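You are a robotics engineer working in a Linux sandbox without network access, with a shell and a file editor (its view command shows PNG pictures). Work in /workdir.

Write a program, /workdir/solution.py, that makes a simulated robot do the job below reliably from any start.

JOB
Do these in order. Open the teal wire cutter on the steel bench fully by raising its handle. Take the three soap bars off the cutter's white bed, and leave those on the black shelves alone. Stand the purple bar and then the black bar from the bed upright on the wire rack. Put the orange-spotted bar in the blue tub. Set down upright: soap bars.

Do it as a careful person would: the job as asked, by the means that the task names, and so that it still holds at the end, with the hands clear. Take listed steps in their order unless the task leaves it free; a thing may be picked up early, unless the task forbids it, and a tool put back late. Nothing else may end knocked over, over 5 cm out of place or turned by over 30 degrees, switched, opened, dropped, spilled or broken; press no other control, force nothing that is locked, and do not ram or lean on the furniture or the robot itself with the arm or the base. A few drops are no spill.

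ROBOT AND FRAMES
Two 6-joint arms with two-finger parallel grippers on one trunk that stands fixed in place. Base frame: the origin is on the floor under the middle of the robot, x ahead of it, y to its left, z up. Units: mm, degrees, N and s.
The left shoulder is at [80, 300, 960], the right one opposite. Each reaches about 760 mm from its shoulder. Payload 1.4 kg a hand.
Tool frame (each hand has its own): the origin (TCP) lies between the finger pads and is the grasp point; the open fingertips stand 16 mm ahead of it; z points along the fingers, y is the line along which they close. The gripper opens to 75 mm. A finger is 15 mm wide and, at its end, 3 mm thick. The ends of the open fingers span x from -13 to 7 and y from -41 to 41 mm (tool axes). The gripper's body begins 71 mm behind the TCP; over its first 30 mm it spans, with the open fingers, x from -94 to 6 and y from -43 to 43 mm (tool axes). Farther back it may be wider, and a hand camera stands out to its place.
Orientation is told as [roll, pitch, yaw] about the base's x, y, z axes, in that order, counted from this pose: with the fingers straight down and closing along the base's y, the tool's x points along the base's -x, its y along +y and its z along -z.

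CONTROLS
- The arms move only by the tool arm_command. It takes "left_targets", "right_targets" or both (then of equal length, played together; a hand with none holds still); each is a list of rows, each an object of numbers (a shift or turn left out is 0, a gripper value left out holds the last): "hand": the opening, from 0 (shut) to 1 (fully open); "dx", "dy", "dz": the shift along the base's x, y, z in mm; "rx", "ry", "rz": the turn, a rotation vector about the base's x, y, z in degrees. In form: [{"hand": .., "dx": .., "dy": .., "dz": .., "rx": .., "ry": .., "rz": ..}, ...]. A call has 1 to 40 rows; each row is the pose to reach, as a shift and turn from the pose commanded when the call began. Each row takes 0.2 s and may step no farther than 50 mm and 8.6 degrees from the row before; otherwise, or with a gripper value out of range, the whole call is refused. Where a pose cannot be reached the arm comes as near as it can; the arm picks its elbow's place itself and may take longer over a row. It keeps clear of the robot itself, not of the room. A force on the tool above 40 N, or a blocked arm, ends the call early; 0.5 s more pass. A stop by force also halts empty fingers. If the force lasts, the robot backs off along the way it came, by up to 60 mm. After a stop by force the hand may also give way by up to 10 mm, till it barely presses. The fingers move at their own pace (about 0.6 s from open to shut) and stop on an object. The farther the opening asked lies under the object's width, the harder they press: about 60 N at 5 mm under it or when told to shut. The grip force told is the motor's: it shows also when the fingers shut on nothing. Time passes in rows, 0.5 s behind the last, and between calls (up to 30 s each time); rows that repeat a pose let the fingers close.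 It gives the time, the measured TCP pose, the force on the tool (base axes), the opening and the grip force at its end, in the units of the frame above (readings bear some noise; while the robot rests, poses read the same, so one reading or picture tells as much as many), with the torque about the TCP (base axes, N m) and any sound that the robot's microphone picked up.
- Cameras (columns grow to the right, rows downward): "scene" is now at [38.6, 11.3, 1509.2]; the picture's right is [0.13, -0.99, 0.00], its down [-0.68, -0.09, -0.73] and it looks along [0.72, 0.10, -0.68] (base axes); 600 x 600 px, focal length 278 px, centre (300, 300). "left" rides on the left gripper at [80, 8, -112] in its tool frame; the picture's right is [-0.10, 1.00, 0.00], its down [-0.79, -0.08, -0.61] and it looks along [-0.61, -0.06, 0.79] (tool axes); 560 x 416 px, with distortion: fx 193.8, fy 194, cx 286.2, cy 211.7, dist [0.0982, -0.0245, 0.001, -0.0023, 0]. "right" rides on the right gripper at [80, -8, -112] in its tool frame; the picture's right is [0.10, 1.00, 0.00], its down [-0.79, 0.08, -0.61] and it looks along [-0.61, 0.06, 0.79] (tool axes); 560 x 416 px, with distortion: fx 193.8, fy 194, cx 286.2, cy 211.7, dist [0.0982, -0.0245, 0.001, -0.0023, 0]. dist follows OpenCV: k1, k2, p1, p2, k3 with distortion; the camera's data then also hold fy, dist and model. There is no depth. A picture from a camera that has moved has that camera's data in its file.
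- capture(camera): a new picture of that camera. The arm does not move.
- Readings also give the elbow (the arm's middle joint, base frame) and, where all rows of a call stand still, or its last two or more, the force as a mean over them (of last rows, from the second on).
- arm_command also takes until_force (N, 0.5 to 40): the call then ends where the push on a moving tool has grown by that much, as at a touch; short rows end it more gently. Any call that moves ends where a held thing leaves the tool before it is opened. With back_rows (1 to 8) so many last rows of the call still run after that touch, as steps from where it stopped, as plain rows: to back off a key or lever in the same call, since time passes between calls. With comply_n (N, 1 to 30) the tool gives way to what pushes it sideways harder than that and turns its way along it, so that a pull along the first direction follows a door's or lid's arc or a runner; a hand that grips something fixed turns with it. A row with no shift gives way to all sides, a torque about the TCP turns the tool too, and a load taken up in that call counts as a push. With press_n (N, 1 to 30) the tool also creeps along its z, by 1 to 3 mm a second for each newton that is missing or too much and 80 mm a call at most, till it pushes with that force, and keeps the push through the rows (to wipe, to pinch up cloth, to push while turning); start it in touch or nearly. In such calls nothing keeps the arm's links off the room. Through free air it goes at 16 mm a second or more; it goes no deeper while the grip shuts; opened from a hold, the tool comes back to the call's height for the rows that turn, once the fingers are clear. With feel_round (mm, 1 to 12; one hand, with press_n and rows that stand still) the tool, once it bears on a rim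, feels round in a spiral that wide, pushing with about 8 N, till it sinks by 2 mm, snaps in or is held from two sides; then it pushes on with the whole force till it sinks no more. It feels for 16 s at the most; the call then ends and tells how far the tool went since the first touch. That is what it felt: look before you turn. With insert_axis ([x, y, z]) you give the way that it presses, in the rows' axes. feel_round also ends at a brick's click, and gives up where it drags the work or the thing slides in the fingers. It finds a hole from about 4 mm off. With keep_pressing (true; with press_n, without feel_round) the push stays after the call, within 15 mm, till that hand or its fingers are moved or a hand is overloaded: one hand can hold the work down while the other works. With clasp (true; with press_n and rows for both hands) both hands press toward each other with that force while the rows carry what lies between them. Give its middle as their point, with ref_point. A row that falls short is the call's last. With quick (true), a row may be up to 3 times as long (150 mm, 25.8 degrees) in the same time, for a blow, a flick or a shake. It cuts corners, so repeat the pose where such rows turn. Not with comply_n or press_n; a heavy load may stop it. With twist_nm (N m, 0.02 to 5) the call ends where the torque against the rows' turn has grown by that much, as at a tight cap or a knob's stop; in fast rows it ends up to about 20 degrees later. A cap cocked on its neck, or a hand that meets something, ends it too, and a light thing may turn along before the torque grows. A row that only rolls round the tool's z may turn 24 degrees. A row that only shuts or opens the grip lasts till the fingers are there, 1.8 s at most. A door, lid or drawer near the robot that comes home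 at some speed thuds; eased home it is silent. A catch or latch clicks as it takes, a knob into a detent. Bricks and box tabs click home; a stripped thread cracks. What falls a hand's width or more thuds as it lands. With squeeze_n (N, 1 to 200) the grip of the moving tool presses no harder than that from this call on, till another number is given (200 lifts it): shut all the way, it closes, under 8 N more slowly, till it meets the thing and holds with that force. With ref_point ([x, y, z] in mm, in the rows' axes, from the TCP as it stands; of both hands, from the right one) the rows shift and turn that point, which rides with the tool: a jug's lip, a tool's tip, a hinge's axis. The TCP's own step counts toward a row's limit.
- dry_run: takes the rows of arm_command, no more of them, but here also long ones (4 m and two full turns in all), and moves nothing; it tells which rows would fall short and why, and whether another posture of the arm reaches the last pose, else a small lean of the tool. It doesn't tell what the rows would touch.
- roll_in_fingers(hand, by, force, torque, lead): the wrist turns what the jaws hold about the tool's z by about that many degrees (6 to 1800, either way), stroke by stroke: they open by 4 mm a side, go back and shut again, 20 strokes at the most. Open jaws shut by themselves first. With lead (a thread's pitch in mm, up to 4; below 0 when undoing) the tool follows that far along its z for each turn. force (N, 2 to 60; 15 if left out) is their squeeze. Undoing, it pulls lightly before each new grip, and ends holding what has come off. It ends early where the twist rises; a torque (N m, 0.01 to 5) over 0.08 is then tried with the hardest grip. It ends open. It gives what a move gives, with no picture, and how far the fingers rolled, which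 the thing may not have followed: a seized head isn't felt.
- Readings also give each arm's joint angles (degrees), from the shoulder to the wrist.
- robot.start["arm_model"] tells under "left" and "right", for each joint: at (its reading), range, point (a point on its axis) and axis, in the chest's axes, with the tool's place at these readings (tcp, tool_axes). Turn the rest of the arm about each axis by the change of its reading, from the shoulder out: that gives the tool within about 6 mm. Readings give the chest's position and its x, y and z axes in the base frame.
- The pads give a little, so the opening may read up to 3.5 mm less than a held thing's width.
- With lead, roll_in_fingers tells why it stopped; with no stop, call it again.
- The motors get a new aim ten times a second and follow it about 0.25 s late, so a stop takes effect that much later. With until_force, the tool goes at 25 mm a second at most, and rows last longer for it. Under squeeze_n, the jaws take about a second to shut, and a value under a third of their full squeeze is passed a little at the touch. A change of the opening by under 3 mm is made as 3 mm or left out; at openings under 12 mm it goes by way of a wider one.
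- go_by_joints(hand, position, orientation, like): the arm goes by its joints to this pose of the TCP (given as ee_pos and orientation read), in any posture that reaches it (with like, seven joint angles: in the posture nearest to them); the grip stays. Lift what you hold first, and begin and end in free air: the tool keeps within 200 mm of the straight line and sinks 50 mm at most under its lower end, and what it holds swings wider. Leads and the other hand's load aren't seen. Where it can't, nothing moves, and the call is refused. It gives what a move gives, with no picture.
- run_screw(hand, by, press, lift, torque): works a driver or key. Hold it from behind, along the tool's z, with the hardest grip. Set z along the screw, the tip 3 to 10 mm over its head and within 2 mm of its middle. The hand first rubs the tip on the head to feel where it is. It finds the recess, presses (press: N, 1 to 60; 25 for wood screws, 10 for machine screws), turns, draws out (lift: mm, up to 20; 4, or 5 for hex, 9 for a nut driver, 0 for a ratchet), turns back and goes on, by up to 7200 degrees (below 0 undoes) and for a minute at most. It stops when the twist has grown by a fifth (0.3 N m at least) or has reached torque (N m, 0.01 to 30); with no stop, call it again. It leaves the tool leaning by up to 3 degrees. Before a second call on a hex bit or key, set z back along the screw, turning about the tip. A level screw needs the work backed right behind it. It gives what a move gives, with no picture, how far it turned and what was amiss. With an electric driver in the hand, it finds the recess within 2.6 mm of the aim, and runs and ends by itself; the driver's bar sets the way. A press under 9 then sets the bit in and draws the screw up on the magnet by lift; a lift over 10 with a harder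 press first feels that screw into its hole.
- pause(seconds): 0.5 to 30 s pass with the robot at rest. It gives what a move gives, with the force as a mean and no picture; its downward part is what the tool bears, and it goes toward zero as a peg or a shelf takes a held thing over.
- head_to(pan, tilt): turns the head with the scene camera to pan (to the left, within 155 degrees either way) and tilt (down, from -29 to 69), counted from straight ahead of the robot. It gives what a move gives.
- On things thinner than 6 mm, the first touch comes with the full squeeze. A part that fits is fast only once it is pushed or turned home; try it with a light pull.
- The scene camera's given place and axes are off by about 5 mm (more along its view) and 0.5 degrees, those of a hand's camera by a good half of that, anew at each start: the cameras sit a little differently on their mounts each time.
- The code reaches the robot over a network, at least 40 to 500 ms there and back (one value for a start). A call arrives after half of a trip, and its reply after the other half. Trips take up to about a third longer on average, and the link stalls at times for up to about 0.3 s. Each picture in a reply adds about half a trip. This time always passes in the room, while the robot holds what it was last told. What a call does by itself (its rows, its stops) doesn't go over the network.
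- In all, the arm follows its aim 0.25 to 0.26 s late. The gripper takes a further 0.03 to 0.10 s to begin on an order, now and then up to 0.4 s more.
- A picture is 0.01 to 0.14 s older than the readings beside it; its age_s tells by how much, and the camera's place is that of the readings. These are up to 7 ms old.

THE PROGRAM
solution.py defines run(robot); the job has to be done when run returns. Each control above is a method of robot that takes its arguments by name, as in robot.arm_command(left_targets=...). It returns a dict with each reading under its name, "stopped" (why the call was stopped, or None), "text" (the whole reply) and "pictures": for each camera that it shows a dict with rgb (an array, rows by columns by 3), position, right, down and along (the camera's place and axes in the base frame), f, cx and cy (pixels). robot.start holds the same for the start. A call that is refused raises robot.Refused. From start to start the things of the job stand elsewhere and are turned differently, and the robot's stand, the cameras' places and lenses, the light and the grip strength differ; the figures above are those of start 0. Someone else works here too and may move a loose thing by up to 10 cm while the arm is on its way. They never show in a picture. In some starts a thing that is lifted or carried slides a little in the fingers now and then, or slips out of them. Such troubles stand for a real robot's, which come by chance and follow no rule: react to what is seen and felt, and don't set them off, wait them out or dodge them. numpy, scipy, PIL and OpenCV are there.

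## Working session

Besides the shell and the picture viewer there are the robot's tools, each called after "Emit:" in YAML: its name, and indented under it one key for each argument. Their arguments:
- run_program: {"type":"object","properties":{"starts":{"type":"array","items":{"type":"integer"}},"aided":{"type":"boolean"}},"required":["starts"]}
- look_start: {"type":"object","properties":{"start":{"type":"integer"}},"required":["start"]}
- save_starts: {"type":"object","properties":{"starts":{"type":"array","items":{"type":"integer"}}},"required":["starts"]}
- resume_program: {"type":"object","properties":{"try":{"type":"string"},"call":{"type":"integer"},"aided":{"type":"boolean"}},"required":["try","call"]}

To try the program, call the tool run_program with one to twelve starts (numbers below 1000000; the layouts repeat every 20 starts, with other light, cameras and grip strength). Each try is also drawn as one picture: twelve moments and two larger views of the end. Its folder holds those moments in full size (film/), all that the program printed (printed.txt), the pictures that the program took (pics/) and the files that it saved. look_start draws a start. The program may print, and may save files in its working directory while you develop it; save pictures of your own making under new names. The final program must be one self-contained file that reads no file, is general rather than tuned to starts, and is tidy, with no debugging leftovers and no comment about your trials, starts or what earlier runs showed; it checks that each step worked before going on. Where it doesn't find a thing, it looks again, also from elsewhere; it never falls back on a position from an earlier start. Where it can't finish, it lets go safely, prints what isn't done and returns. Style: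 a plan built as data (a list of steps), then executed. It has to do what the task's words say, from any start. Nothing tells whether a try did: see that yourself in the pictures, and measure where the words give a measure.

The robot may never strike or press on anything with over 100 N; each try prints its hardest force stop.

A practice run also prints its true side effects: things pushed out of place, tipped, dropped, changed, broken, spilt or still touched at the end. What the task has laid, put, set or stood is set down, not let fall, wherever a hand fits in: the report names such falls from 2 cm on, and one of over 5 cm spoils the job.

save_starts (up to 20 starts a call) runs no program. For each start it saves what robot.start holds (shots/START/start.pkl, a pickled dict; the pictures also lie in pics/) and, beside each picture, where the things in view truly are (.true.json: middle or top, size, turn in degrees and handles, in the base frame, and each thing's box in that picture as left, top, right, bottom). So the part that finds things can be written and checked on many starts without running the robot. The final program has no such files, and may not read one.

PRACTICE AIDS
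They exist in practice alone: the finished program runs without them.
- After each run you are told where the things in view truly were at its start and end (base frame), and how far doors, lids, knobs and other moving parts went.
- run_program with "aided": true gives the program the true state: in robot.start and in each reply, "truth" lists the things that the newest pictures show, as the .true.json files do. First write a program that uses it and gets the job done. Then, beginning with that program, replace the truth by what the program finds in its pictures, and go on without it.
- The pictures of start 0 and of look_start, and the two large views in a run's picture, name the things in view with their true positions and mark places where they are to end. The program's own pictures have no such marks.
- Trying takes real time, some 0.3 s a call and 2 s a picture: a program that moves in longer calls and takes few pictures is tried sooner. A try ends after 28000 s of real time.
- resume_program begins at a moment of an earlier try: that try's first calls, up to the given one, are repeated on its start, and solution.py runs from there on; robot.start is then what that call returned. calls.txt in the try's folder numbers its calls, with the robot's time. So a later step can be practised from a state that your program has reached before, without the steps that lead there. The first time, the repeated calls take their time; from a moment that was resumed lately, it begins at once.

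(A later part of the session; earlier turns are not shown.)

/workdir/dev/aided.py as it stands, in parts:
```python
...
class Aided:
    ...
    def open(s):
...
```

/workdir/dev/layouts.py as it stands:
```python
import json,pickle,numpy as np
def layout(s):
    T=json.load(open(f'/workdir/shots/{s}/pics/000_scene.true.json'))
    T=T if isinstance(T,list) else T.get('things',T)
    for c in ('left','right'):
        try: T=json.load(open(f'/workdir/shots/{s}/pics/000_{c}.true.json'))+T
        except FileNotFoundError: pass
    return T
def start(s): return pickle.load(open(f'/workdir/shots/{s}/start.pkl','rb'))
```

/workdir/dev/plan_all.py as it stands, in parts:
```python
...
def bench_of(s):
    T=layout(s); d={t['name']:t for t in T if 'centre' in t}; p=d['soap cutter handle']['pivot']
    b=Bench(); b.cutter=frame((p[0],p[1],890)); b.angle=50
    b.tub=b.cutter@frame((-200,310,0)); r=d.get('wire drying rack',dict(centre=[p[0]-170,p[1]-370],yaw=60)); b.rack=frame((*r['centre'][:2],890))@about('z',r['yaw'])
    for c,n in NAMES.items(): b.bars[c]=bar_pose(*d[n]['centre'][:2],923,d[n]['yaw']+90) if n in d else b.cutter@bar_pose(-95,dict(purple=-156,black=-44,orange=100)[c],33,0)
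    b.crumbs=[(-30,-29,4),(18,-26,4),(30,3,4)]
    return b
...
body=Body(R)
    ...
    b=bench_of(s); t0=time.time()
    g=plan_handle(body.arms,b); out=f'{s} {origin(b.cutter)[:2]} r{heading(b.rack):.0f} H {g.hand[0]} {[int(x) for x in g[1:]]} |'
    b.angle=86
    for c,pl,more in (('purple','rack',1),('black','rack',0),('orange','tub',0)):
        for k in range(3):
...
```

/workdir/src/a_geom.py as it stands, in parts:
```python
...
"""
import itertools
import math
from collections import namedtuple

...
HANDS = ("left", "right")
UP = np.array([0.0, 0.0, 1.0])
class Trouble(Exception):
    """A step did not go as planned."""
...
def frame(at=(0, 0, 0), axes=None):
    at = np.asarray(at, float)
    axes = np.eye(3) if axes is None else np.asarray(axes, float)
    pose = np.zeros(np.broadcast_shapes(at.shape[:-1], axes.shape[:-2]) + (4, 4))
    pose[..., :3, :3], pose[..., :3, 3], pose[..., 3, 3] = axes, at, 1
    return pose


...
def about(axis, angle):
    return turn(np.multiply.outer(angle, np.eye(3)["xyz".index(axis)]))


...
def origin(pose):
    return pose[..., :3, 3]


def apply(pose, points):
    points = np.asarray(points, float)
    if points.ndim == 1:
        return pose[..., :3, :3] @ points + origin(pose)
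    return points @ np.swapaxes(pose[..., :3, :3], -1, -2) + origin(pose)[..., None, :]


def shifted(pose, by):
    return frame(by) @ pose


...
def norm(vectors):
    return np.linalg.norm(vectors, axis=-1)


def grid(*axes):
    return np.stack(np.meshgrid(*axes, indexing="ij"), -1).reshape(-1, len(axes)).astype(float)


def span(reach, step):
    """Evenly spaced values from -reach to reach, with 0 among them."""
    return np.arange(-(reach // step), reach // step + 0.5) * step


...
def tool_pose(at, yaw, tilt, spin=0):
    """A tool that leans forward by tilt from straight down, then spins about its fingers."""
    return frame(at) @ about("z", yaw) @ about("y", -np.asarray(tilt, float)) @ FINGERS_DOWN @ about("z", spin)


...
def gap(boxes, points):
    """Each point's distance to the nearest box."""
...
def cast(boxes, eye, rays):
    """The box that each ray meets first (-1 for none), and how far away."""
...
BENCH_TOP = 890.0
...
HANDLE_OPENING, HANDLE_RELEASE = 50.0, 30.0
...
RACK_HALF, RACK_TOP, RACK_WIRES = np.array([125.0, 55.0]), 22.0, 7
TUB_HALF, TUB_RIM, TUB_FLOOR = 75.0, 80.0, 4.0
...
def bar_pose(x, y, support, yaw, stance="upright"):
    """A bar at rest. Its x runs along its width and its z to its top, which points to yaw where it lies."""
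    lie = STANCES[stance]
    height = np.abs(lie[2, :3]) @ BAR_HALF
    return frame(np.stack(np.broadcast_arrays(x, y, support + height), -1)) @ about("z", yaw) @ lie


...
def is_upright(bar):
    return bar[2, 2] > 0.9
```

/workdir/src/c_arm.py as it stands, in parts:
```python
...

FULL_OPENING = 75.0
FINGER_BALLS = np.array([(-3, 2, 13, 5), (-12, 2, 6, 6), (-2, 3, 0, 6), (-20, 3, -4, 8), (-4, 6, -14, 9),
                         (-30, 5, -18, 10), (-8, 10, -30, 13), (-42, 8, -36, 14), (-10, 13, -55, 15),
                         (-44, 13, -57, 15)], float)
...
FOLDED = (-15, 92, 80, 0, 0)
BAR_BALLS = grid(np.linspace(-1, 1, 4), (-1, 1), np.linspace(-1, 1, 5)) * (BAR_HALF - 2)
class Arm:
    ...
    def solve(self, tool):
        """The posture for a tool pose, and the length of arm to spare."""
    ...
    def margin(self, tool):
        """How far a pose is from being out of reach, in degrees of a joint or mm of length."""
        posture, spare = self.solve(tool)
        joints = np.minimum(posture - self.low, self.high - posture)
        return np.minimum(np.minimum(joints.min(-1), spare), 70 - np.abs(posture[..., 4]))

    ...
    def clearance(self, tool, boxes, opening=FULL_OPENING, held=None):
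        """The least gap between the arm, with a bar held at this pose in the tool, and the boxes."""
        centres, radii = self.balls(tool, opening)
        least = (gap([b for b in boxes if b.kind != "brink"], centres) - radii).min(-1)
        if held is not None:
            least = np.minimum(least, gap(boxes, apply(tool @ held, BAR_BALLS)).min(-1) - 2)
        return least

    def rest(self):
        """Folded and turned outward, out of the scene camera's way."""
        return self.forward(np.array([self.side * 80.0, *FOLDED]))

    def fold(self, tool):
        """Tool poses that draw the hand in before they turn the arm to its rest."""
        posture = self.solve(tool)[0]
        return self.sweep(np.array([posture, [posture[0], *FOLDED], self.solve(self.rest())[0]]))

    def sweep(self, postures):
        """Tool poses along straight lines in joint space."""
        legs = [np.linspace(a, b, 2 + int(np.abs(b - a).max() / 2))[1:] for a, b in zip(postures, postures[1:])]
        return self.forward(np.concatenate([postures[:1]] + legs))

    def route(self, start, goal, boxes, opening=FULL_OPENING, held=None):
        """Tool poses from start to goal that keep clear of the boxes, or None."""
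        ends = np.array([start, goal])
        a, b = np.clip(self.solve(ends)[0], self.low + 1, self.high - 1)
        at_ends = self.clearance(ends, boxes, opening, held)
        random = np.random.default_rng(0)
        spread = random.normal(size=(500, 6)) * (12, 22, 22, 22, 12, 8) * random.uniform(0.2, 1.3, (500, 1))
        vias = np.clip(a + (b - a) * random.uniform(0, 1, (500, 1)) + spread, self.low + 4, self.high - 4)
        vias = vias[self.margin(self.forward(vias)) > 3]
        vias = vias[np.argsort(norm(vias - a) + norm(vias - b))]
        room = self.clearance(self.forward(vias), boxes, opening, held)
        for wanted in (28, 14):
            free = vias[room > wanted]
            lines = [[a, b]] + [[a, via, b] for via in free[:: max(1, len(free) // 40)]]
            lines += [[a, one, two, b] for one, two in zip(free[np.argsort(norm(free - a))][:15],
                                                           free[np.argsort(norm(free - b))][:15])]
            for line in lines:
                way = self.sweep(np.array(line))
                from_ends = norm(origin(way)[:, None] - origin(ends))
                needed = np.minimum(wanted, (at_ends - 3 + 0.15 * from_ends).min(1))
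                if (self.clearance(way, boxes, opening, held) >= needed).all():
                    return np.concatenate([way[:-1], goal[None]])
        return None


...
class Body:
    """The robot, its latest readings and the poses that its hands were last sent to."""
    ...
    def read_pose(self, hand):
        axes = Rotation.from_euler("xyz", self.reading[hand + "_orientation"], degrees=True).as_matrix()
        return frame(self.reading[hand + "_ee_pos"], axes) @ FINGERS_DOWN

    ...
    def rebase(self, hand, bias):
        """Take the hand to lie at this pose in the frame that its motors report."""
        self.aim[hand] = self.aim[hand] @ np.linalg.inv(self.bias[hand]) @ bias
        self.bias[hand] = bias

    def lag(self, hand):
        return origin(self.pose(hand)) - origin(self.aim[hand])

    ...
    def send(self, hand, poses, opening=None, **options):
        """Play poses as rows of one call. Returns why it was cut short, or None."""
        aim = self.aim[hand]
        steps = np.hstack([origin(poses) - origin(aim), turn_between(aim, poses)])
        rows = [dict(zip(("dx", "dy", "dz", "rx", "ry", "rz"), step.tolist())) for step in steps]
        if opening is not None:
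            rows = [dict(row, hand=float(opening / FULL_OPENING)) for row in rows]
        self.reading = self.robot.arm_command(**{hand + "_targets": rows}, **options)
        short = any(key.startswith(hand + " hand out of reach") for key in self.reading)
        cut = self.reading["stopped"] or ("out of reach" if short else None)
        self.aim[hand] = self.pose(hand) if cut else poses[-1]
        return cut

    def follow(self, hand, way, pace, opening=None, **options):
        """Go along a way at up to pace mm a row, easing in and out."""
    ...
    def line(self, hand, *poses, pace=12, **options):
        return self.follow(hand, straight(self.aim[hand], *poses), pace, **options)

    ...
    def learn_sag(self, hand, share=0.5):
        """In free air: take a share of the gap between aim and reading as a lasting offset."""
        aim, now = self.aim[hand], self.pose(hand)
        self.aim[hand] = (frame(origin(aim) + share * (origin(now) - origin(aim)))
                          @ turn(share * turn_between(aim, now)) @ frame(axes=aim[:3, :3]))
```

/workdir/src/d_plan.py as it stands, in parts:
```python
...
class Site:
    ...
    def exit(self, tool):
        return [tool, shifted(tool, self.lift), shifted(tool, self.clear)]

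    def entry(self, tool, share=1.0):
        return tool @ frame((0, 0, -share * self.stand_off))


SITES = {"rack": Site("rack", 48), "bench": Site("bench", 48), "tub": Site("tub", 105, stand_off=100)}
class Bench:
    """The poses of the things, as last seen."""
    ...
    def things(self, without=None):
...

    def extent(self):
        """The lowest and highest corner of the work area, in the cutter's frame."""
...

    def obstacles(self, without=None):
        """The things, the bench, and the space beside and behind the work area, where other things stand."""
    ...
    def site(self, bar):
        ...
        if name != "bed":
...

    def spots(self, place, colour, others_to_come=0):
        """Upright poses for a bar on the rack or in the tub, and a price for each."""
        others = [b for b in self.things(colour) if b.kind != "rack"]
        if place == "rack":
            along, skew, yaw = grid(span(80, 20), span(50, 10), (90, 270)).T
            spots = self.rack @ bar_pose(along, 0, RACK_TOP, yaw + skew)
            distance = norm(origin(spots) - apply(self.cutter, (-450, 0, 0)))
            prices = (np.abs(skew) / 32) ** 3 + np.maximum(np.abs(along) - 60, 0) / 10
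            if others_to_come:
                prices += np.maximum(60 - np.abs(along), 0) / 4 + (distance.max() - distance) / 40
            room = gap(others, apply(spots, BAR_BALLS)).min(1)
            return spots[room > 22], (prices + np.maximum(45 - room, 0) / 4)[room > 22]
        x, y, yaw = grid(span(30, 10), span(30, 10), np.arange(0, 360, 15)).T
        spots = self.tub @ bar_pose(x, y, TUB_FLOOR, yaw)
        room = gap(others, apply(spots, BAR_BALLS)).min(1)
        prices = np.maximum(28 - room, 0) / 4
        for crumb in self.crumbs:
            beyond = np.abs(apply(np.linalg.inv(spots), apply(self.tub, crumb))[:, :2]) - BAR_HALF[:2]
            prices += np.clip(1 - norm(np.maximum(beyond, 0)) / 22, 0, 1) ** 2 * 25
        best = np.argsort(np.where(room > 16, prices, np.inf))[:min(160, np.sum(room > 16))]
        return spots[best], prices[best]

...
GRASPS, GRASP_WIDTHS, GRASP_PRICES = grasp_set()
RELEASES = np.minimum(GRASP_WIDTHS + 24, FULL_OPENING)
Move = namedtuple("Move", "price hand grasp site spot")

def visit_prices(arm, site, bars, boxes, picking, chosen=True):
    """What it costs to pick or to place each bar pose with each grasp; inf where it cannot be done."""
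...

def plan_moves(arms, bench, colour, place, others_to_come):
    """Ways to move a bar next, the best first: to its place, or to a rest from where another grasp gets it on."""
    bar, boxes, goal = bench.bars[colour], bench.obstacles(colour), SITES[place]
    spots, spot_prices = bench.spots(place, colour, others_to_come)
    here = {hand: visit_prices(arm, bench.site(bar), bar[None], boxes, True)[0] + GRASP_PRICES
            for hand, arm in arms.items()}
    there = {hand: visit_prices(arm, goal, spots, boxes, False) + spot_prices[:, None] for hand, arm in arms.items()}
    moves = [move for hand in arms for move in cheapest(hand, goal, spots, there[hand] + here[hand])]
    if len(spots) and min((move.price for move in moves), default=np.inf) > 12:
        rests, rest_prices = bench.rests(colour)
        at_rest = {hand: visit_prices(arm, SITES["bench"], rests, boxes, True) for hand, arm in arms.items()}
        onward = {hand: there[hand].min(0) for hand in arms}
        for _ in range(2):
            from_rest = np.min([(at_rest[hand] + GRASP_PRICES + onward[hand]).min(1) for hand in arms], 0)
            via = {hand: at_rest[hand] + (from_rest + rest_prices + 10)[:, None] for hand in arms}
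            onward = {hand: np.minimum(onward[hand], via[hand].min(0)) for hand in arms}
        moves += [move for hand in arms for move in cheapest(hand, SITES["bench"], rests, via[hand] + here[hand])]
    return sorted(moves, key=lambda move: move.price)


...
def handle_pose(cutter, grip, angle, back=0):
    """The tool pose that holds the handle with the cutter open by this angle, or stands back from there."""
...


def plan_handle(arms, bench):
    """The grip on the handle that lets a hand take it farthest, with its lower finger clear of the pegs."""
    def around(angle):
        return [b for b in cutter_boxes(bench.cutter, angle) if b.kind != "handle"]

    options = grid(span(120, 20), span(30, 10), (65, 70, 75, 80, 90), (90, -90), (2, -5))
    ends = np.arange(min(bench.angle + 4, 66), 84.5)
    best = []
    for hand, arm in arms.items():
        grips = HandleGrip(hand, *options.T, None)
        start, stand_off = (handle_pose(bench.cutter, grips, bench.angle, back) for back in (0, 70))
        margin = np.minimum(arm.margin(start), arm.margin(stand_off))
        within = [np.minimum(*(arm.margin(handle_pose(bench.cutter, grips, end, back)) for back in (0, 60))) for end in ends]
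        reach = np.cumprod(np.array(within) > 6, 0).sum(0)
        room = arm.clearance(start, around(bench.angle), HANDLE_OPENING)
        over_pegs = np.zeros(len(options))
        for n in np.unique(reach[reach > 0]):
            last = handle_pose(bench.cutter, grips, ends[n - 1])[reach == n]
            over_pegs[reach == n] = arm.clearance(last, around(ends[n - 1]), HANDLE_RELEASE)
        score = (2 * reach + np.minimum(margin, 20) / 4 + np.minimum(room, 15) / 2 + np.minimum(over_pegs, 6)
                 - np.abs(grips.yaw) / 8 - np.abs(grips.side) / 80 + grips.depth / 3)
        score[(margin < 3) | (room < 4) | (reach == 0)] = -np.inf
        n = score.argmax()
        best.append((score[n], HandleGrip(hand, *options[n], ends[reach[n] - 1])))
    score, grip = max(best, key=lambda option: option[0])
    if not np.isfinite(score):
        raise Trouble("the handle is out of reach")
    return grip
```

```bash
cd /workdir && sed -i "s/\.true\.json'))+T/.true.json'))['things']+T/" dev/layouts.py; export OMP_NUM_THREADS=1; (python3 dev/plan_all.py $(seq 0 9) > /tmp/a.txt 2>&1 & python3 dev/plan_all.py $(seq 10 19) > /tmp/b.txt 2>&1; wait); cat /tmp/a.txt /tmp/b.txt
```

```text
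0 [700. 100.] r93 H l [120, 0, 75, -90, -5, 83] | p:1r t60 r(-60,-0,-90) b:1r t70 r(60,-0,90) o:6l t45 t(-10,20,-150) 3s
1 [650. 350.] r-152 H l [0, 0, 65, 90, -5, 84] | p:0l t55 r(-60,-0,-90) b:0l t55 r(40,-0,-90) o:6l t45 t(-10,20,30) 3s
2 [750. -50.] r-78 H r [-120, 0, 80, 90, -5, 74] | p:0r t55 r(60,0,-90) b:0r t60 r(-40,0,-90) o:10l t65 t(-10,20,-150) 2s
3 [ 800. -200.] r-5 H r [0, 0, 90, 90, -5, 70] | p:3r t60 r(-60,0,110) b:4r t65 r(60,0,130) o:21r t70 b(-280,98,180) o:8l t60 t(-10,20,-150) 3s
4 [750.  50.] r-90 H l [120, 0, 80, -90, -5, 74] | p:1r t60 r(60,0,-90) b:1r t70 r(-40,0,-90) o:8l t60 t(-10,20,-150) 3s
5 [700.   0.] r-156 H l [120, 0, 80, -90, -5, 83] | p:0r t55 r(-60,0,-80) b:0r t55 r(60,0,-80) o:7l t50 t(-10,20,-150) 2s
6 [650. 150.] r60 H l [60, 0, 65, -90, -5, 84] | p:1r t55 r(-60,0,90) b:0l t60 r(60,0,90) o:6l t35 t(0,10,-120) 3s
7 [800. 200.] r11 H l [0, 0, 90, -90, -5, 70] | p:24l t75 b(-235,-257,180) p:6r t60 r(-60,-0,140) black NONE o:8l t60 t(-10,20,-150) 3s
8 [700. 200.] r155 H l [20, 0, 75, -90, -5, 83] | p:3r t65 r(-60,0,70) b:2l t70 r(60,0,-60) o:6l t45 t(-10,20,-150) 3s
9 [700. 100.] r-178 H l [120, 0, 75, -90, -5, 83] | p:1r t55 r(-60,-0,-60) b:5r t70 r(40,-0,-40) o:6l t45 t(-10,20,-150) 3s
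10 [650. 150.] r60 H l [60, 0, 65, -90, -5, 84] | p:0r t55 r(-60,0,90) b:0l t60 r(60,0,90) o:6l t35 t(0,10,-120) 3s
11 [650. 150.] r60 H l [60, 0, 65, -90, -5, 84] | p:1l t70 r(-60,0,-100) b:0l t60 r(60,0,90) o:6l t35 t(0,10,-120) 3s
12 [700.  50.] r89 H l [120, 0, 80, -90, 2, 84] | p:0r t55 r(-60,0,90) b:0r t60 r(40,0,90) o:6l t45 t(-10,20,-150) 3s
13 [650. 150.] r-101 H l [60, 0, 65, -90, -5, 84] | p:0r t55 r(60,0,-90) b:0l t55 r(-60,-0,-100) o:6l t35 t(0,10,-120) 4s
14 [650.  50.] r-139 H l [100, 0, 70, -90, -5, 84] | p:0r t55 r(60,0,-90) b:0r t55 r(-40,0,-80) o:6l t45 t(-10,20,-150) 3s
15 [700. 100.] r-156 H l [120, 0, 75, -90, -5, 83] | p:0r t55 r(-60,0,-70) b:2r t70 r(40,-0,-60) o:6l t45 t(-10,20,-150) 3s
16 [650. 150.] r60 H l [60, 0, 65, -90, -5, 84] | p:0r t55 r(-60,0,90) b:0l t60 r(60,0,90) o:6l t35 t(0,10,-120) 3s
17 [750.  50.] r95 H l [120, 0, 80, -90, -5, 74] | p:1r t60 r(-60,-0,90) b:1r t70 r(60,0,90) o:8l t60 t(-10,20,-150) 3s
18 [650. -50.] r169 H r [-100, 0, 70, 90, -5, 84] | p:1r t55 r(-60,0,-60) b:1r t55 r(40,0,-70) o:6l t45 t(-10,20,-150) 3s
19 [700.  50.] r-2 H l [120, 0, 80, -90, 2, 84] | p:3r t65 r(60,0,130) b:2r t60 r(-40,0,120) o:6l t45 t(-10,20,-150) 3s
```

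```bash
cd /workdir && python3 - <<'E'
s=open('src/d_plan.py').read()
old=s[s.index("    def spots(self, place"):s.index("        x, y, yaw = grid(span(30, 10)")]
new='''    def with_bar(self, colour, bar):
        other = copy.copy(self)
        other.bars = dict(self.bars, **{colour: bar})
        return other

    def spots(self, place, colour):
        """Upright poses for a bar on the rack or in the tub, and a price for each."""
        others = [b for b in self.things(colour) if b.kind != "rack"]
        if place == "rack":
            along, skew, yaw = grid(span(80, 20), (-55, -45, -30, -15, 0, 15, 30, 45, 55), (90, 270)).T
            spots = self.rack @ bar_pose(along, 0, RACK_TOP, yaw + skew)
            room = gap(others, apply(spots, BAR_BALLS)).min(1)
            prices = (np.abs(skew) / 32) ** 3 + np.maximum(np.abs(along) - 60, 0) / 10 + np.maximum(60 - room, 0) ** 2 / 150
            return spots[room > 16], prices[room > 16]
'''
s=s.replace(old,new)
old=s[s.index("def plan_moves("):s.index("    moves = [move for hand in arms")]
new='''def placing_prices(arms, bench, colour, place):
    spots, prices = bench.spots(place, colour)
    boxes = bench.obstacles(colour)
    return spots, {hand: visit_prices(arm, SITES[place], spots, boxes, False) + prices[:, None] for hand, arm in arms.items()}


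def leave_room(arms, bench, colour, place, follower, spots, there):
    """Keep a few spots that lie apart, each dearer by what the following bar would then cost."""
    extra, tried = np.full(len(spots), np.inf), []
    for hand in arms:
        least = (there[hand] + GRASP_PRICES).min(1)
        for n in np.argsort(least)[:np.isfinite(least).sum()]:
            if all(hand != other or norm(origin(spots[n]) - origin(spots[k])) > 10 for other, k in tried):
                tried.append((hand, n))
    for n in {n for _, n in tried}:
        after = placing_prices(arms, bench.with_bar(colour, spots[n]), follower, place)[1]
        extra[n] = min((prices + GRASP_PRICES).min(initial=40) for prices in after.values())
    return {hand: there[hand] + (extra - extra.min(initial=40))[:, None] for hand in arms}


def plan_moves(arms, bench, colour, place, follower=None):
    """Ways to move a bar next, the best first: to its place, or to a rest from where another grasp gets it on."""
    bar, boxes, goal = bench.bars[colour], bench.obstacles(colour), SITES[place]
    here = {hand: visit_prices(arm, bench.site(bar), bar[None], boxes, True)[0] + GRASP_PRICES
            for hand, arm in arms.items()}
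    spots, there = placing_prices(arms, bench, colour, place)
    if follower:
        there = leave_room(arms, bench, colour, place, follower, spots, there)
'''
s=s.replace(old,new)
s=s.replace('''def plan_handle(arms, bench):
    """The grip on the handle that lets a hand take it farthest, with its lower finger clear of the pegs."""
''','''def plan_handle(arms, bench, depths, opening):
    """The grip on the handle that lets a hand take it farthest, with its lower finger clear of the pegs."""
''')
s=s.replace("(65, 70, 75, 80, 90), (90, -90), (2, -5))","(65, 70, 75, 80, 90, 100), (90, -90), depths)")
s=s.replace("ends = np.arange(min(bench.angle + 4, 66), 84.5)","ends = np.arange(min(round(bench.angle) + 3, 84), 84.5)")
s=s.replace("room = arm.clearance(start, around(bench.angle), HANDLE_OPENING)","room = arm.clearance(start, around(bench.angle), opening)")
s=s.replace("around(ends[n - 1]), HANDLE_RELEASE)","around(ends[n - 1]), min(opening, HANDLE_RELEASE))")
open('src/d_plan.py','w').write(s)
s=open('src/a_geom.py').read(); s=s.replace("import itertools","import copy\nimport itertools"); open('src/a_geom.py','w').write(s)
s=open('dev/plan_all.py').read()
s=s.replace("g=plan_handle(body.arms,b);","g=plan_handle(body.arms,b,(2,-5),50);").replace("    b.angle=86\n","    if g.end<80: b.angle=g.end; g=plan_handle(body.arms,b,(-24,),11); out+=f' N {g.hand[0]} {[int(x) for x in g[1:]]} |'\n    b.angle=86\n").replace("'rack',1)","'rack','black')")
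open('dev/plan_all.py','w').write(s)
E
cat src/a_geom.py src/c_arm.py src/d_plan.py > dev/lib.py; export OMP_NUM_THREADS=1; (python3 dev/plan_all.py 2 3 4 0 9 > /tmp/a.txt 2>&1 & python3 dev/plan_all.py 7 8 17 18 19 > /tmp/b.txt 2>&1; wait); cat /tmp/a.txt /tmp/b.txt
```

```text
2 [750. -50.] r-78 H r [-120, 0, 80, 90, -5, 74] | N r [-100, 0, 90, 90, -24, 84] | p:0r t55 r(60,0,-90) b:0r t60 r(-60,0,-90) o:10l t65 t(-10,20,-150) 5s
3 [ 800. -200.] r-5 H r [0, 0, 90, 90, -5, 70] | N r [-20, -10, 90, 90, -24, 75] | p:5r t60 r(-60,0,105) b:4r t65 r(60,0,135) o:21r t70 b(-280,98,180) o:8l t60 t(-10,20,-150) 4s
4 [750.  50.] r-90 H l [120, 0, 80, -90, -5, 74] | N l [100, 0, 90, -90, -24, 84] | p:0r t60 r(60,0,-90) b:1r t70 r(-40,0,-90) o:8l t60 t(-10,20,-150) 7s
0 [700. 100.] r93 H l [120, 0, 75, -90, -5, 83] | p:0r t60 r(60,-0,-90) b:1r t70 r(-60,-0,90) o:6l t45 t(-10,20,-150) 7s
9 [700. 100.] r-178 H l [120, 0, 75, -90, -5, 83] | p:1r t55 r(-60,-0,-60) b:6r t70 r(60,-0,-35) o:6l t45 t(-10,20,-150) 5s
7 [800. 200.] r11 H l [0, 0, 90, -90, -5, 70] | N l [80, 10, 90, -90, -24, 76] | p:27l t75 b(-280,-17,150) p:9r t60 r(0,-0,90) b:19l t65 b(-235,-257,180) b:9r t60 r(-80,-0,135) o:8l t60 t(-10,20,-150) 5s
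8 [700. 200.] r155 H l [20, 0, 75, -90, -5, 83] | p:3l t70 r(60,0,-60) b:10l t55 b(-190,-284,150) b:0r t55 r(-60,0,75)!2 o:6l t45 t(-10,20,-150) 7s
17 [750.  50.] r95 H l [120, 0, 80, -90, -5, 74] | N l [100, 0, 90, -90, -24, 84] | p:0r t60 r(40,0,90) b:1r t70 r(-60,-0,90) o:8l t60 t(-10,20,-150) 6s
18 [650. -50.] r169 H r [-100, 0, 70, 90, -5, 84] | p:1r t55 r(-60,0,-60) b:1r t55 r(40,0,-60) o:6l t45 t(-10,20,-150) 5s
19 [700.  50.] r-2 H l [120, 0, 80, -90, 2, 84] | p:5r t55 r(-40,0,120) b:5r t65 r(80,0,135) o:6l t45 t(-10,20,-150) 4s
```

```bash
cd /workdir && python3 - <<'E'
s=open('src/d_plan.py').read()
old=s[s.index("def placing_prices("):s.index("    if follower:")]
new='''def picking_prices(arms, bench, colour):
    bar, boxes = bench.bars[colour], bench.obstacles(colour)
    return {hand: visit_prices(arm, bench.site(bar), bar[None], boxes, True)[0] + GRASP_PRICES for hand, arm in arms.items()}


def placing_prices(arms, bench, colour, place):
    spots, prices = bench.spots(place, colour)
    boxes = bench.obstacles(colour)
    return spots, {hand: visit_prices(arm, SITES[place], spots, boxes, False) + prices[:, None] for hand, arm in arms.items()}


def leave_room(arms, bench, colour, place, follower, spots, there):
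    """Keep a few spots that lie apart, each dearer by what the following bar would then cost."""
    extra, tried = np.full(len(spots), np.inf), []
    for hand in arms:
        least = (there[hand] + GRASP_PRICES).min(1)
        for n in np.argsort(least)[:np.isfinite(least).sum()]:
            if all(hand != other or norm(origin(spots[n]) - origin(spots[k])) > 10 for other, k in tried):
                tried.append((hand, n))
    for n in {n for _, n in tried}:
        later = bench.with_bar(colour, spots[n])
        here, after = picking_prices(arms, later, follower), placing_prices(arms, later, follower, place)[1]
        extra[n] = min((after[hand] + np.minimum(here[hand], GRASP_PRICES + REGRASP_PRICE)).min(initial=60) for hand in arms)
    return {hand: there[hand] + (extra - extra.min(initial=60))[:, None] for hand in arms}


def plan_moves(arms, bench, colour, place, follower=None):
    """Ways to move a bar next, the best first: to its place, or to a rest from where another grasp gets it on."""
    boxes, goal = bench.obstacles(colour), SITES[place]
    here = picking_prices(arms, bench, colour)
    spots, there = placing_prices(arms, bench, colour, place)
'''
s=s.replace(old,new)
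s=s.replace("default=np.inf) > 12:","default=np.inf) > REGRASP_PRICE:").replace("(from_rest + rest_prices + 10)","(from_rest + rest_prices + REGRASP_PRICE)")
s=s.replace('Move = namedtuple','REGRASP_PRICE = 14\nMove = namedtuple')
s=s.replace("def plan_handle(arms, bench, depths, opening):","def plan_handle(arms, bench, depths, opening, spare):").replace("np.array(within) > 6","np.array(within) > spare").replace("(65, 70, 75, 80, 90, 100)","range(65, 101, 5)")
open('src/d_plan.py','w').write(s)
s=open('dev/plan_all.py').read()
s=s.replace("(2,-5),50)","(2,-5),50,6)").replace("(-24,),11)","(-24,),11,1.5)")
open('dev/plan_all.py','w').write(s)
E
cat src/a_geom.py src/c_arm.py src/d_plan.py > dev/lib.py; export OMP_NUM_THREADS=1; (python3 dev/plan_all.py 3 4 9 > /tmp/a.txt 2>&1 & python3 dev/plan_all.py 7 8 19 > /tmp/b.txt 2>&1; wait); cat /tmp/a.txt /tmp/b.txt
python3 - <<'E'
import sys; sys.path.insert(0,'dev')
from plan_all import *
b=bench_of(8); b.angle=86; arm=body.arms['right']
print(origin(arm.rest()), [(x.kind,float(arm.clearance(arm.rest(),[x]))) for x in b.obstacles()[-5:]])
E
```

```text
3 [ 800. -200.] r-5 H r [-60, -10, 85, 90, -5, 69] | N r [-80, -10, 90, 90, -24, 77] | p:4r t60 r(-60,0,105) b:4r t65 r(60,0,135) o:25r t70 b(-280,98,180) o:8l t60 t(-10,20,-150) 5s
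4 [750.  50.] r-90 H l [120, 0, 80, -90, -5, 74] | N l [120, 0, 85, -90, -24, 83] | p:0r t60 r(60,0,-90) b:1r t70 r(-40,0,-90) o:8l t60 t(-10,20,-150) 7s
9 [700. 100.] r-178 H l [120, 0, 75, -90, -5, 83] | p:2r t55 r(60,-0,-60) b:5r t70 r(-60,-0,-45) o:6l t45 t(-10,20,-150) 4s
7 [800. 200.] r11 H l [60, 10, 85, -90, -5, 69] | N l [60, 10, 90, -90, -24, 77] | p:31l t75 b(-280,-17,150) p:9r t60 r(0,-0,90) b:23l t65 b(-235,-257,180) b:9r t60 r(-80,-0,135) o:8l t60 t(-10,20,-150) 6s
8 [700. 200.] r155 H l [20, 0, 75, -90, -5, 83] | p:4r t65 r(-20,0,75)!2 b:3l t65 r(80,0,-60) o:6l t45 t(-10,20,-150) 6s
19 [700.  50.] r-2 H l [120, 0, 80, -90, 2, 84] | p:4r t55 r(-40,0,120) b:5r t65 r(80,0,135) o:6l t45 t(-10,20,-150) 3s
[ 103.5786583  -547.13803617 1033.32737715] [('bench', 252.83071899414062), ('brink', inf), ('clutter', 233.5228271484375), ('clutter', 982.7569580078125), ('clutter', 633.9050903320312)]
```

```bash
cd /workdir && python3 - <<'E'
import sys; sys.path.insert(0,'dev')
from plan_all import *
b=bench_of(8); b.angle=86
m=plan_moves(body.arms,b,'purple','rack','black')[0]; arm=body.arms[m.hand]; G=GRASPS[m.grasp]; b.bars['purple']=m.spot
e=m.site.entry(m.spot@G); print(origin(e),arm.solve(e)[0].round(),arm.margin(e))
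print(sorted([(round(float(arm.clearance(e,[x],52)),1),x.kind) for x in b.obstacles()])[:4])
way=arm.sweep(np.array([arm.solve(e)[0],arm.solve(arm.rest())[0]]))
for w in way[::3]: print(origin(w).round(),sorted([(round(float(arm.clearance(w,[x],52)),1),x.kind) for x in b.obstacles()])[:2])
print(b.extent())
E
```

```text
[ 515.77339221 -287.07694489 1000.07731572] [-13.  14.  88.  34. -54. -40.] 15.875381532105457
[(28.9, 'purple'), (29.3, 'clutter'), (65.9, 'bench'), (80.3, 'rack')]
[ 516. -287. 1000.] [(28.9, 'purple'), (29.3, 'clutter')]
[ 501. -339. 1002.] [(-4.4, 'clutter'), (69.9, 'purple')]
[ 480. -387. 1004.] [(-20.7, 'clutter'), (89.2, 'bench')]
[ 452. -431. 1006.] [(-22.1, 'clutter'), (101.5, 'bench')]
[ 419. -470. 1008.] [(-17.0, 'clutter'), (102.2, 'bench')]
[ 381. -502. 1010.] [(1.8, 'clutter'), (103.5, 'bench')]
[ 339. -528. 1013.] [(35.4, 'clutter'), (108.2, 'bench')]
[ 295. -547. 1016.] [(72.1, 'clutter'), (125.5, 'bench')]
[ 249. -559. 1020.] [(111.4, 'clutter'), (147.7, 'bench')]
[ 204. -563. 1023.] [(152.5, 'clutter'), (178.0, 'bench')]
[ 160. -561. 1027.] [(193.1, 'clutter'), (213.1, 'bench')]
[ 117. -552. 1032.] [(232.1, 'clutter'), (250.2, 'bench')]
(array([-290.53247778, -523.674211  ,    0.        ]), array([ 61.26430454, 385.        , 297.03328906]))
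```

```bash
cd /workdir && python3 - <<'E'
s=open('src/c_arm.py').read()
old=s[s.index("        for wanted in (28, 14):"):s.index("            for line in lines:")]
new='''        folded = [[end[0], *FOLDED] for end in (a, b)]
        for wanted in (28, 14, 5):
            free = vias[room > wanted]
            lines = [[a, b]] + [[a, via, b] for via in free[:15]]
            if held is None:
                lines += [[a, folded[0], b], [a, folded[1], b], [a, *folded, b]]
            lines += [[a, via, b] for via in free[15::8]]
            lines += [[a, one, two, b] for one, two in zip(free[np.argsort(norm(free - a))][:15],
                                                           free[np.argsort(norm(free - b))][:15])]
'''
s=s.replace(old,new)
open('src/c_arm.py','w').write(s)
E
cat > src/f_job.py <<'E'


# ---------------------------------------------------------------- the job

ATTEMPTS = 7


class Job:
    """The moves that the steps of the plan are made of."""

    def __init__(self, robot):
        self.body, self.bench = Body(robot), Bench()
        self.eyes = Eyes(robot, self.body, self.bench)
        self.doubted = {}

    def begin(self):
        for hand, arm in self.body.arms.items():
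            start = self.body.aim[hand]
            if origin(start)[2] < 1000:
                self.body.line(hand, shifted(start, (-25, 0, 130)), pace=30)
            self.body.follow(hand, arm.fold(self.body.aim[hand]), 38)
        self.eyes.survey()

    def route(self, hand, goal, carried=None, held=None, start=None):
        start = self.body.aim[hand] if start is None else start
        opening = FULL_OPENING if held is None else max(self.body.opening(hand), 30)
        return self.body.arms[hand].route(start, goal, self.bench.obstacles(carried), opening, held)

    def travel(self, hand, goal, carried=None, held=None):
        way = self.route(hand, goal, carried, held)
        if way is None:
            raise Trouble(f"no free way for the {hand} hand")
        self.checked(self.body.follow(hand, way, 38 if held is None else 28))
        self.body.learn_sag(hand)

    @staticmethod
    def checked(cut):
        if cut and cut != OUT_OF_REACH:
            raise Trouble(cut)

    def park(self, hand):
        """Back the hand away from whatever it is near, and fold the arm."""
        body, arm = self.body, self.body.arms[hand]
        for _ in range(4):
            if norm(origin(body.aim[hand]) - origin(arm.rest())) < 60:
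                break
            here = body.aim[hand]
            exits = [here, here @ frame((0, 0, -60)), shifted(here, 60 * UP), shifted(here, 60 * UP) @ frame((0, 0, -60))]
            room = [arm.clearance(pose, self.bench.obstacles(), body.opening(hand)) if arm.margin(pose) > 0 else -99
                    for pose in exits]
            way = self.route(hand, arm.rest()) if room[0] > 8 else None
            if way is None:
                body.line(hand, exits[1 + np.argmax(room[1:])])
                way = self.route(hand, arm.rest())
            if way is not None:
                body.follow(hand, way, 38)
        body.rebase(hand, np.eye(4))
        body.aim[hand] = body.pose(hand)
        if body.opening(hand) < FULL_OPENING - 2:
            body.grip(hand, FULL_OPENING)

    def stand_back_and_look(self):
        for hand in HANDS:
            self.park(hand)
        self.eyes.survey()

    # ---- the cutter

    def cutter_is_open(self):
        return self.bench.angle > (81 if self.eyes.nudges < 2 else 74)

    def open_cutter(self):
        """Swing the handle up in a pinch; where the arm is too short for all of that, push it on with the fingertips."""
        body, bench = self.body, self.bench
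        pinch = bench.angle < 65
        opening = HANDLE_OPENING if pinch else 11
        grip = plan_handle(body.arms, bench, (2, -5) if pinch else (-24,), opening, 6 if pinch else 1.5)
        hand, angle = grip.hand, bench.angle
        body.grip(hand, opening)
        for back in (70, 35) if pinch else (50, 20):
            self.travel(hand, handle_pose(bench.cutter, grip, angle, back))
            self.eyes.hand_view(hand)
        if pinch:
            self.checked(body.line(hand, handle_pose(bench.cutter, grip, angle)))
            body.grip(hand, 0)
        if not pinch or 12 < body.opening(hand) < 26:
            body.line(hand, *(handle_pose(bench.cutter, grip, a) for a in np.linspace(angle, grip.end, 8)), pace=10)
            angle = bench.angle = grip.end
        self.eyes.nudges += not pinch
        if pinch:
            body.grip(hand, HANDLE_RELEASE)
        body.line(hand, shifted(handle_pose(bench.cutter, grip, angle, 60), 6 * UP), pace=16)

    # ---- the bars

    def bar_is_placed(self, colour, place):
        bar = self.bench.bars.get(colour)
        return bar is not None and is_upright(bar) and self.bench.site(bar).name == place

    def move_bar(self, colour, place, follower=None):
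        """One pick and set-down: to the bar's place if an arm can, else to a rest on the bench."""
        bench = self.bench
        if colour not in bench.bars or getattr(bench, place) is None:
            return self.search(colour, place)
        if place == "tub" and bench.crumbs is None:
            self.look_into_tub()
        site = bench.site(bench.bars[colour])
        for move in plan_moves(self.body.arms, bench, colour, place, follower):
            tool, held = bench.bars[colour] @ GRASPS[move.grasp], np.linalg.inv(GRASPS[move.grasp])
            over_spot = move.site.exit(move.spot @ GRASPS[move.grasp])[-1]
            if (self.route(move.hand, site.entry(tool)) is not None
                    and self.route(move.hand, over_spot, colour, held, site.exit(tool)[-1]) is not None):
                break
        else:
            raise Trouble(f"no way to move the {colour} bar")
        print(f"{colour} bar: from the {site.name} to the {move.site.name} with the {move.hand} hand")
        self.pick(colour, move)
        self.place(colour, move)

    def pick(self, colour, move):
        body, bench, hand, grasp = self.body, self.bench, move.hand, GRASPS[move.grasp]
        site = bench.site(bench.bars[colour])
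        self.travel(hand, site.entry(bench.bars[colour] @ grasp))
        for share in (0.45, 0):
            self.sight_bar(hand, colour)
            self.checked(body.line(hand, site.entry(bench.bars[colour] @ grasp, share), pace=14))
        tool, site = bench.bars[colour] @ grasp, bench.site(bench.bars[colour])
        self.eyes.dev(hand, "at")
        body.grip(hand, 0)
        if abs(body.opening(hand) - GRASP_WIDTHS[move.grasp]) > 5:
            body.grip(hand, FULL_OPENING)
            body.line(hand, site.entry(tool))
            raise Trouble(f"the fingers did not close on the {colour} bar")
        self.eyes.carried = colour
        body.aim[hand] = shifted(body.aim[hand], -14 * UP)
        for pose in site.exit(tool)[1:]:
            cut = body.line(hand, pose, pace=12)
            self.check_hold(colour, move, cut)
            body.learn_sag(hand, 0.8)
            self.eyes.dev(hand, "lift")

    def sight_bar(self, hand, colour):
        """Correct the hand's and the bar's pose by the hand's own camera."""
        bar = self.bench.bars[colour]
        seen = self.eyes.bar_ahead(hand, colour)
        if seen is not None and norm(origin(seen) - origin(bar)) < 18:
            self.bench.bars[colour] = seen
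        elif colour not in self.doubted or norm(self.doubted[colour] - origin(bar)) > 8:
            self.doubted[colour] = origin(bar)
            raise Trouble(f"the {colour} bar is not where it was seen")

    def check_hold(self, colour, move, cut):
        if self.body.opening(move.hand) < GRASP_WIDTHS[move.grasp] - 8 or "left the tool" in (cut or ""):
            self.eyes.dev(move.hand, "lost")
            self.eyes.carried = None
            del self.bench.bars[colour]
            raise Trouble(f"the {colour} bar slipped from the fingers")

    def place(self, colour, move):
        body, bench, hand, site = self.body, self.bench, move.hand, move.site
        spot, held = move.spot, np.linalg.inv(GRASPS[move.grasp])
        for _ in range(3):
            way = self.route(hand, site.exit(spot @ np.linalg.inv(held))[-1], colour, held)
            self.check_hold(colour, move, body.follow(hand, way, 28))
            body.learn_sag(hand)
            held = self.eyes.bar_in_hand(hand, colour, held)
            if site.name == "bench":
                break
            before = getattr(bench, site.name)
            self.eyes.recheck(site.name)
            spot = getattr(bench, site.name) @ np.linalg.inv(before) @ spot
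            if norm(origin(getattr(bench, site.name)) - origin(before)) < 12:
                break
        tool = spot @ np.linalg.inv(held)
        self.check_hold(colour, move, body.line(hand, site.exit(tool)[-1], shifted(tool, 16 * UP), pace=14))
        for depth in (18, 30):
            self.check_hold(colour, move, body.line(hand, shifted(tool, -depth * UP), pace=5))
            self.eyes.dev(hand, "down")
            if body.lag(hand)[2] > 11:
                break
        body.grip(hand, RELEASES[move.grasp])
        self.eyes.carried = None
        bench.bars[colour] = spot
        body.aim[hand] = shifted(body.aim[hand], 14 * UP)
        body.line(hand, site.entry(tool), pace=16)
        self.eyes.dev(hand, "after")

    def look_into_tub(self):
        floor = apply(self.bench.tub, grid((-50, 50), (-50, 50), (TUB_FLOOR,)))
        hand, pose = vantage(self.body.arms, self.bench, floor)[0]
        self.travel(hand, pose)
        self.eyes.inspect_tub(hand)
        self.park(hand)

    def search(self, colour, place):
        raise Trouble(f"the {colour} bar or the {place} is not in sight")


Step = namedtuple("Step", "words is_done attempt")
PLAN = [
    Step("open the cutter", Job.cutter_is_open, Job.open_cutter),
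    Step("stand the purple bar on the rack",
         partial(Job.bar_is_placed, colour="purple", place="rack"),
         partial(Job.move_bar, colour="purple", place="rack", follower="black")),
    Step("stand the black bar on the rack",
         partial(Job.bar_is_placed, colour="black", place="rack"),
         partial(Job.move_bar, colour="black", place="rack")),
    Step("stand the orange-spotted bar in the tub",
         partial(Job.bar_is_placed, colour="orange", place="tub"),
         partial(Job.move_bar, colour="orange", place="tub")),
]


def execute(job, plan):
    """Attempt the first step that does not hold, look again, and so on. Returns the steps left undone."""
    attempts = Counter()
    while True:
        undone = [step for step in plan if not step.is_done(job)]
        if not undone or attempts[undone[0].words] == ATTEMPTS:
            return undone
        step = undone[0]
        attempts[step.words] += 1
        try:
            step.attempt(job)
        except Trouble as trouble:
            print(f"{step.words}: {trouble}")
        job.stand_back_and_look()


def run(robot):
    job = Job(robot)
    try:
        job.begin()
        for step in execute(job, PLAN):
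            print("not done:", step.words)
    finally:
        job.eyes.finish()
E
cat >> src/d_plan.py <<'E'


def hand_camera(hand):
    """The pose of a hand's camera in its tool frame; its x is the picture's right and its z the line of sight."""
    side = 1 if hand == "left" else -1
    return frame((80, 8 * side, -112)) @ about("y", -37.8) @ about("z", 90) if side == 0 else frame(
        (80, 8 * side, -112), np.array([[-0.098 * side, 0.9952, 0], [-0.7864, -0.0775 * side, -0.6124],
                                        [-0.6099, -0.06 * side, 0.7906]]).T)


def vantage(arms, bench, points, distance=230):
    """Hands and tool poses from which a hand's camera has the points in plain view, the best first."""
    random = np.random.default_rng(1)
    boxes, found = bench.obstacles(), []
    for hand, arm in arms.items():
        count = 20000
        around = points.mean(0) + random.uniform((-200, -150, 70), (120, 150, 320), (count, 3))
        tools = tool_pose(around, *random.uniform((-70, -10, -100), (70, 80, 100), (count, 3)).T)
        seen = apply(np.linalg.inv(tools @ hand_camera(hand)), points)
        slopes = seen[..., :2] / np.maximum(seen[..., 2:], 1)
        framed = ((np.abs(slopes[..., 0]) < 1.1) & (slopes[..., 1] > -0.9) & (slopes[..., 1] < -0.12)).all(1)
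        tools = tools[framed & (arm.margin(tools) > 10)]
        tools = tools[arm.clearance(tools, boxes) > 35][:250]
        for tool in tools:
            eye = origin(tool @ hand_camera(hand))
            lengths = norm(points - eye)
            hidden = cast(bench.things(), eye, (points - eye) / lengths[:, None])[1] < lengths - 5
            steepness = (eye[2] - points[:, 2].mean()) / lengths.mean()
            found.append((3 * hidden.mean() + abs(lengths.mean() / distance - 1) - steepness, hand, tool))
    return [(hand, tool) for _, hand, tool in sorted(found, key=lambda option: option[0])]
E
python3 - <<'E'
s=open('/workdir/src/d_plan.py').read()
a=s.index("    return frame((80, 8 * side, -112)) @ about"); b=s.index("def vantage")
s=s[:a]+'''    right, down = np.array([-0.098 * side, 0.9952, 0]), np.array([-0.7864, -0.0775 * side, -0.6124])
    return frame((80, 8 * side, -112), np.array([right, down, np.cross(right, down)]).T)


'''+s[b:]
open('/workdir/src/d_plan.py','w').write(s)
s=open('/workdir/src/a_geom.py').read(); s=s.replace("from collections import namedtuple","from collections import Counter, namedtuple\nfrom functools import partial"); open('/workdir/src/a_geom.py','w').write(s)
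s=open('/workdir/src/c_arm.py').read(); s=s.replace('("out of reach" if short','(OUT_OF_REACH if short').replace("FULL_OPENING = 75.0\n",'FULL_OPENING = 75.0\nOUT_OF_REACH = "out of reach"\n'); open('/workdir/src/c_arm.py','w').write(s)
E
cat > dev/eyes_truth.py <<'E'

import pickle
NAMES = {"purple": "lavender soap bar", "black": "charcoal soap bar", "orange": "orange-spotted soap bar"}
class Eyes:
    nudges = 0; carried = None
    def __init__(s, robot, body, bench):
        s.robot, s.body, s.bench = robot, body, bench; s.T = {}; s.log = []; s.note(robot.start); s.out = []
    def note(s, r):
        for t in r['truth']:
            if 'centre' in t: s.T[t['name']] = t
    def cap(s, cam, tag):
        old = dict(s.T); r = s.robot.capture(camera=cam); s.note(r)
        for k, v in s.T.items():
            if k in old and 'peg' not in k and 'crumb' not in k and 'handle' not in k and k != NAMES.get(s.carried) and norm(np.array(v['centre']) - old[k]['centre']) > 9 and not (tag == 'after' and 'bar' in k):
                print('   MOVED', k, old[k]['centre'], v['centre'], v.get('yaw'), v.get('tilt'), tag, len(s.log))
        s.log.append(dict(cam=cam, tag=tag, pic=r['pictures'][cam], T=dict(s.T), seen=[t['name'] for t in r['truth']], reading={k: v for k, v in s.body.reading.items() if k not in ('pictures', 'truth', 'text')}, carry=s.carried, aim={h: s.body.aim[h] for h in HANDS}, bars=dict(s.bench.bars)))
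    def bar(s, n):
        t = s.T[NAMES[n]]; c = t['centre']
        if t['tilt'] > 10: print('   FALLEN', t); return None
        return bar_pose(c[0], c[1], t['foot_top_z'][0], t['yaw'] + 90)
    def flat(s, n):
        t = s.T[n]; return frame((*t['centre'][:2], BENCH_TOP)) @ about('z', t['yaw'])
    def survey(s):
        s.cap('scene', 'parked'); b = s.bench; h = s.T['soap cutter handle']
        b.cutter = frame((*h['pivot'][:2], BENCH_TOP)); 
        if b.angle is not None and abs(b.angle - h['now']) > 0.5: print('angle', h['now'])
        b.angle = h['now']; b.rack = s.flat('wire drying rack'); b.tub = s.flat('scrap tub')
        for n in NAMES:
            p = s.bar(n)
            if p is None: b.bars.pop(n, None)
            else:
                if n in b.bars and norm(origin(p) - origin(b.bars[n])) > 2.5: print('   off', n, (origin(p) - origin(b.bars[n])).round(), s.T[NAMES[n]]['tilt'])
                b.bars[n] = p
    def hand_view(s, hand):
        s.cap(hand, 'handle'); r = s.body.read_pose(hand)
        s.body.rebase(hand, np.linalg.inv(r) @ shifted(r, (0, 0, -11)))
    def bar_ahead(s, hand, colour):
        s.cap(hand, 'pre'); p = s.bar(colour); old = s.bench.bars[colour]
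        if p is not None and p[:3, 0] @ old[:3, 0] < 0: p = p @ about('z', 180)
        return p
    def bar_in_hand(s, hand, colour, held):
        s.dev(hand, 'preplace'); return held
    def recheck(s, place):
        s.cap('scene', 'preplace'); new = s.flat('wire drying rack' if place == 'rack' else 'scrap tub'); setattr(s.bench, place, new)
    def inspect_tub(s, hand):
        s.cap(hand, 'tub'); s.bench.crumbs = [apply(np.linalg.inv(s.bench.tub), t['centre']) for k, t in s.T.items() if 'crumb' in k]
    def dev(s, hand, tag):
        s.cap(hand, tag)
        if tag == 'lost': s.cap('scene', tag)
        if s.carried:
            t = s.T[NAMES[s.carried]]; rel = (np.array(t['centre']) - origin(s.body.pose(hand)))
            s.out.append(f"{tag} z{rel[2]:.0f} t{t['tilt']} f{t['foot_top_z'][0]-890:.0f} lag{s.body.lag(hand)[2]:.0f}")
        if tag in ('after', 'lost'): print('   ', ' | '.join(s.out)); s.out = []
    def finish(s): pickle.dump(s.log, open('log.pkl', 'wb'))
E
cat > build.sh <<'E'
cd /workdir
case $1 in
 truth) cat src/a_geom.py src/c_arm.py src/d_plan.py dev/eyes_truth.py src/f_job.py > solution.py;;
esac
cp solution.py dev/lib.py
E
sh build.sh truth; OMP_NUM_THREADS=1 python3 dev/plan_all.py 8; python3 - <<'E'
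import sys,time; sys.path.insert(0,'/workdir/dev')
from plan_all import *
for s in (0,1,3,7):
    b=bench_of(s); b.angle=86; t=time.time()
    floor = apply(b.tub, grid((-50, 50), (-50, 50), (TUB_FLOOR,)))
    V=vantage(body.arms,b,floor); h,p=V[0]; print(s,len(V),h,(origin(p@hand_camera(h))-origin(b.tub)).round(),body.arms[h].solve(p)[0].round(),round(time.time()-t,1))
E
```

```text
8 [700. 200.] r155 H l [20, 0, 75, -90, -5, 83] | p:4r t65 r(-20,0,75) b:3l t65 r(80,0,-60) o:6l t45 t(-10,20,-150) 6s
0 282 left [-59. -94. 222.] [ 16.  33.  38.  89.  -2. -52.] 0.5
1 250 left [-102.   40.  263.] [41. 39. 24. 82.  7. 79.] 0.5
3 500 left [-56. -51. 282.] [ -14.   39.   29.   70.   -3. -104.] 0.8
7 250 left [-110.   37.  296.] [16. 35. 27. 91.  5. 99.] 0.5
```

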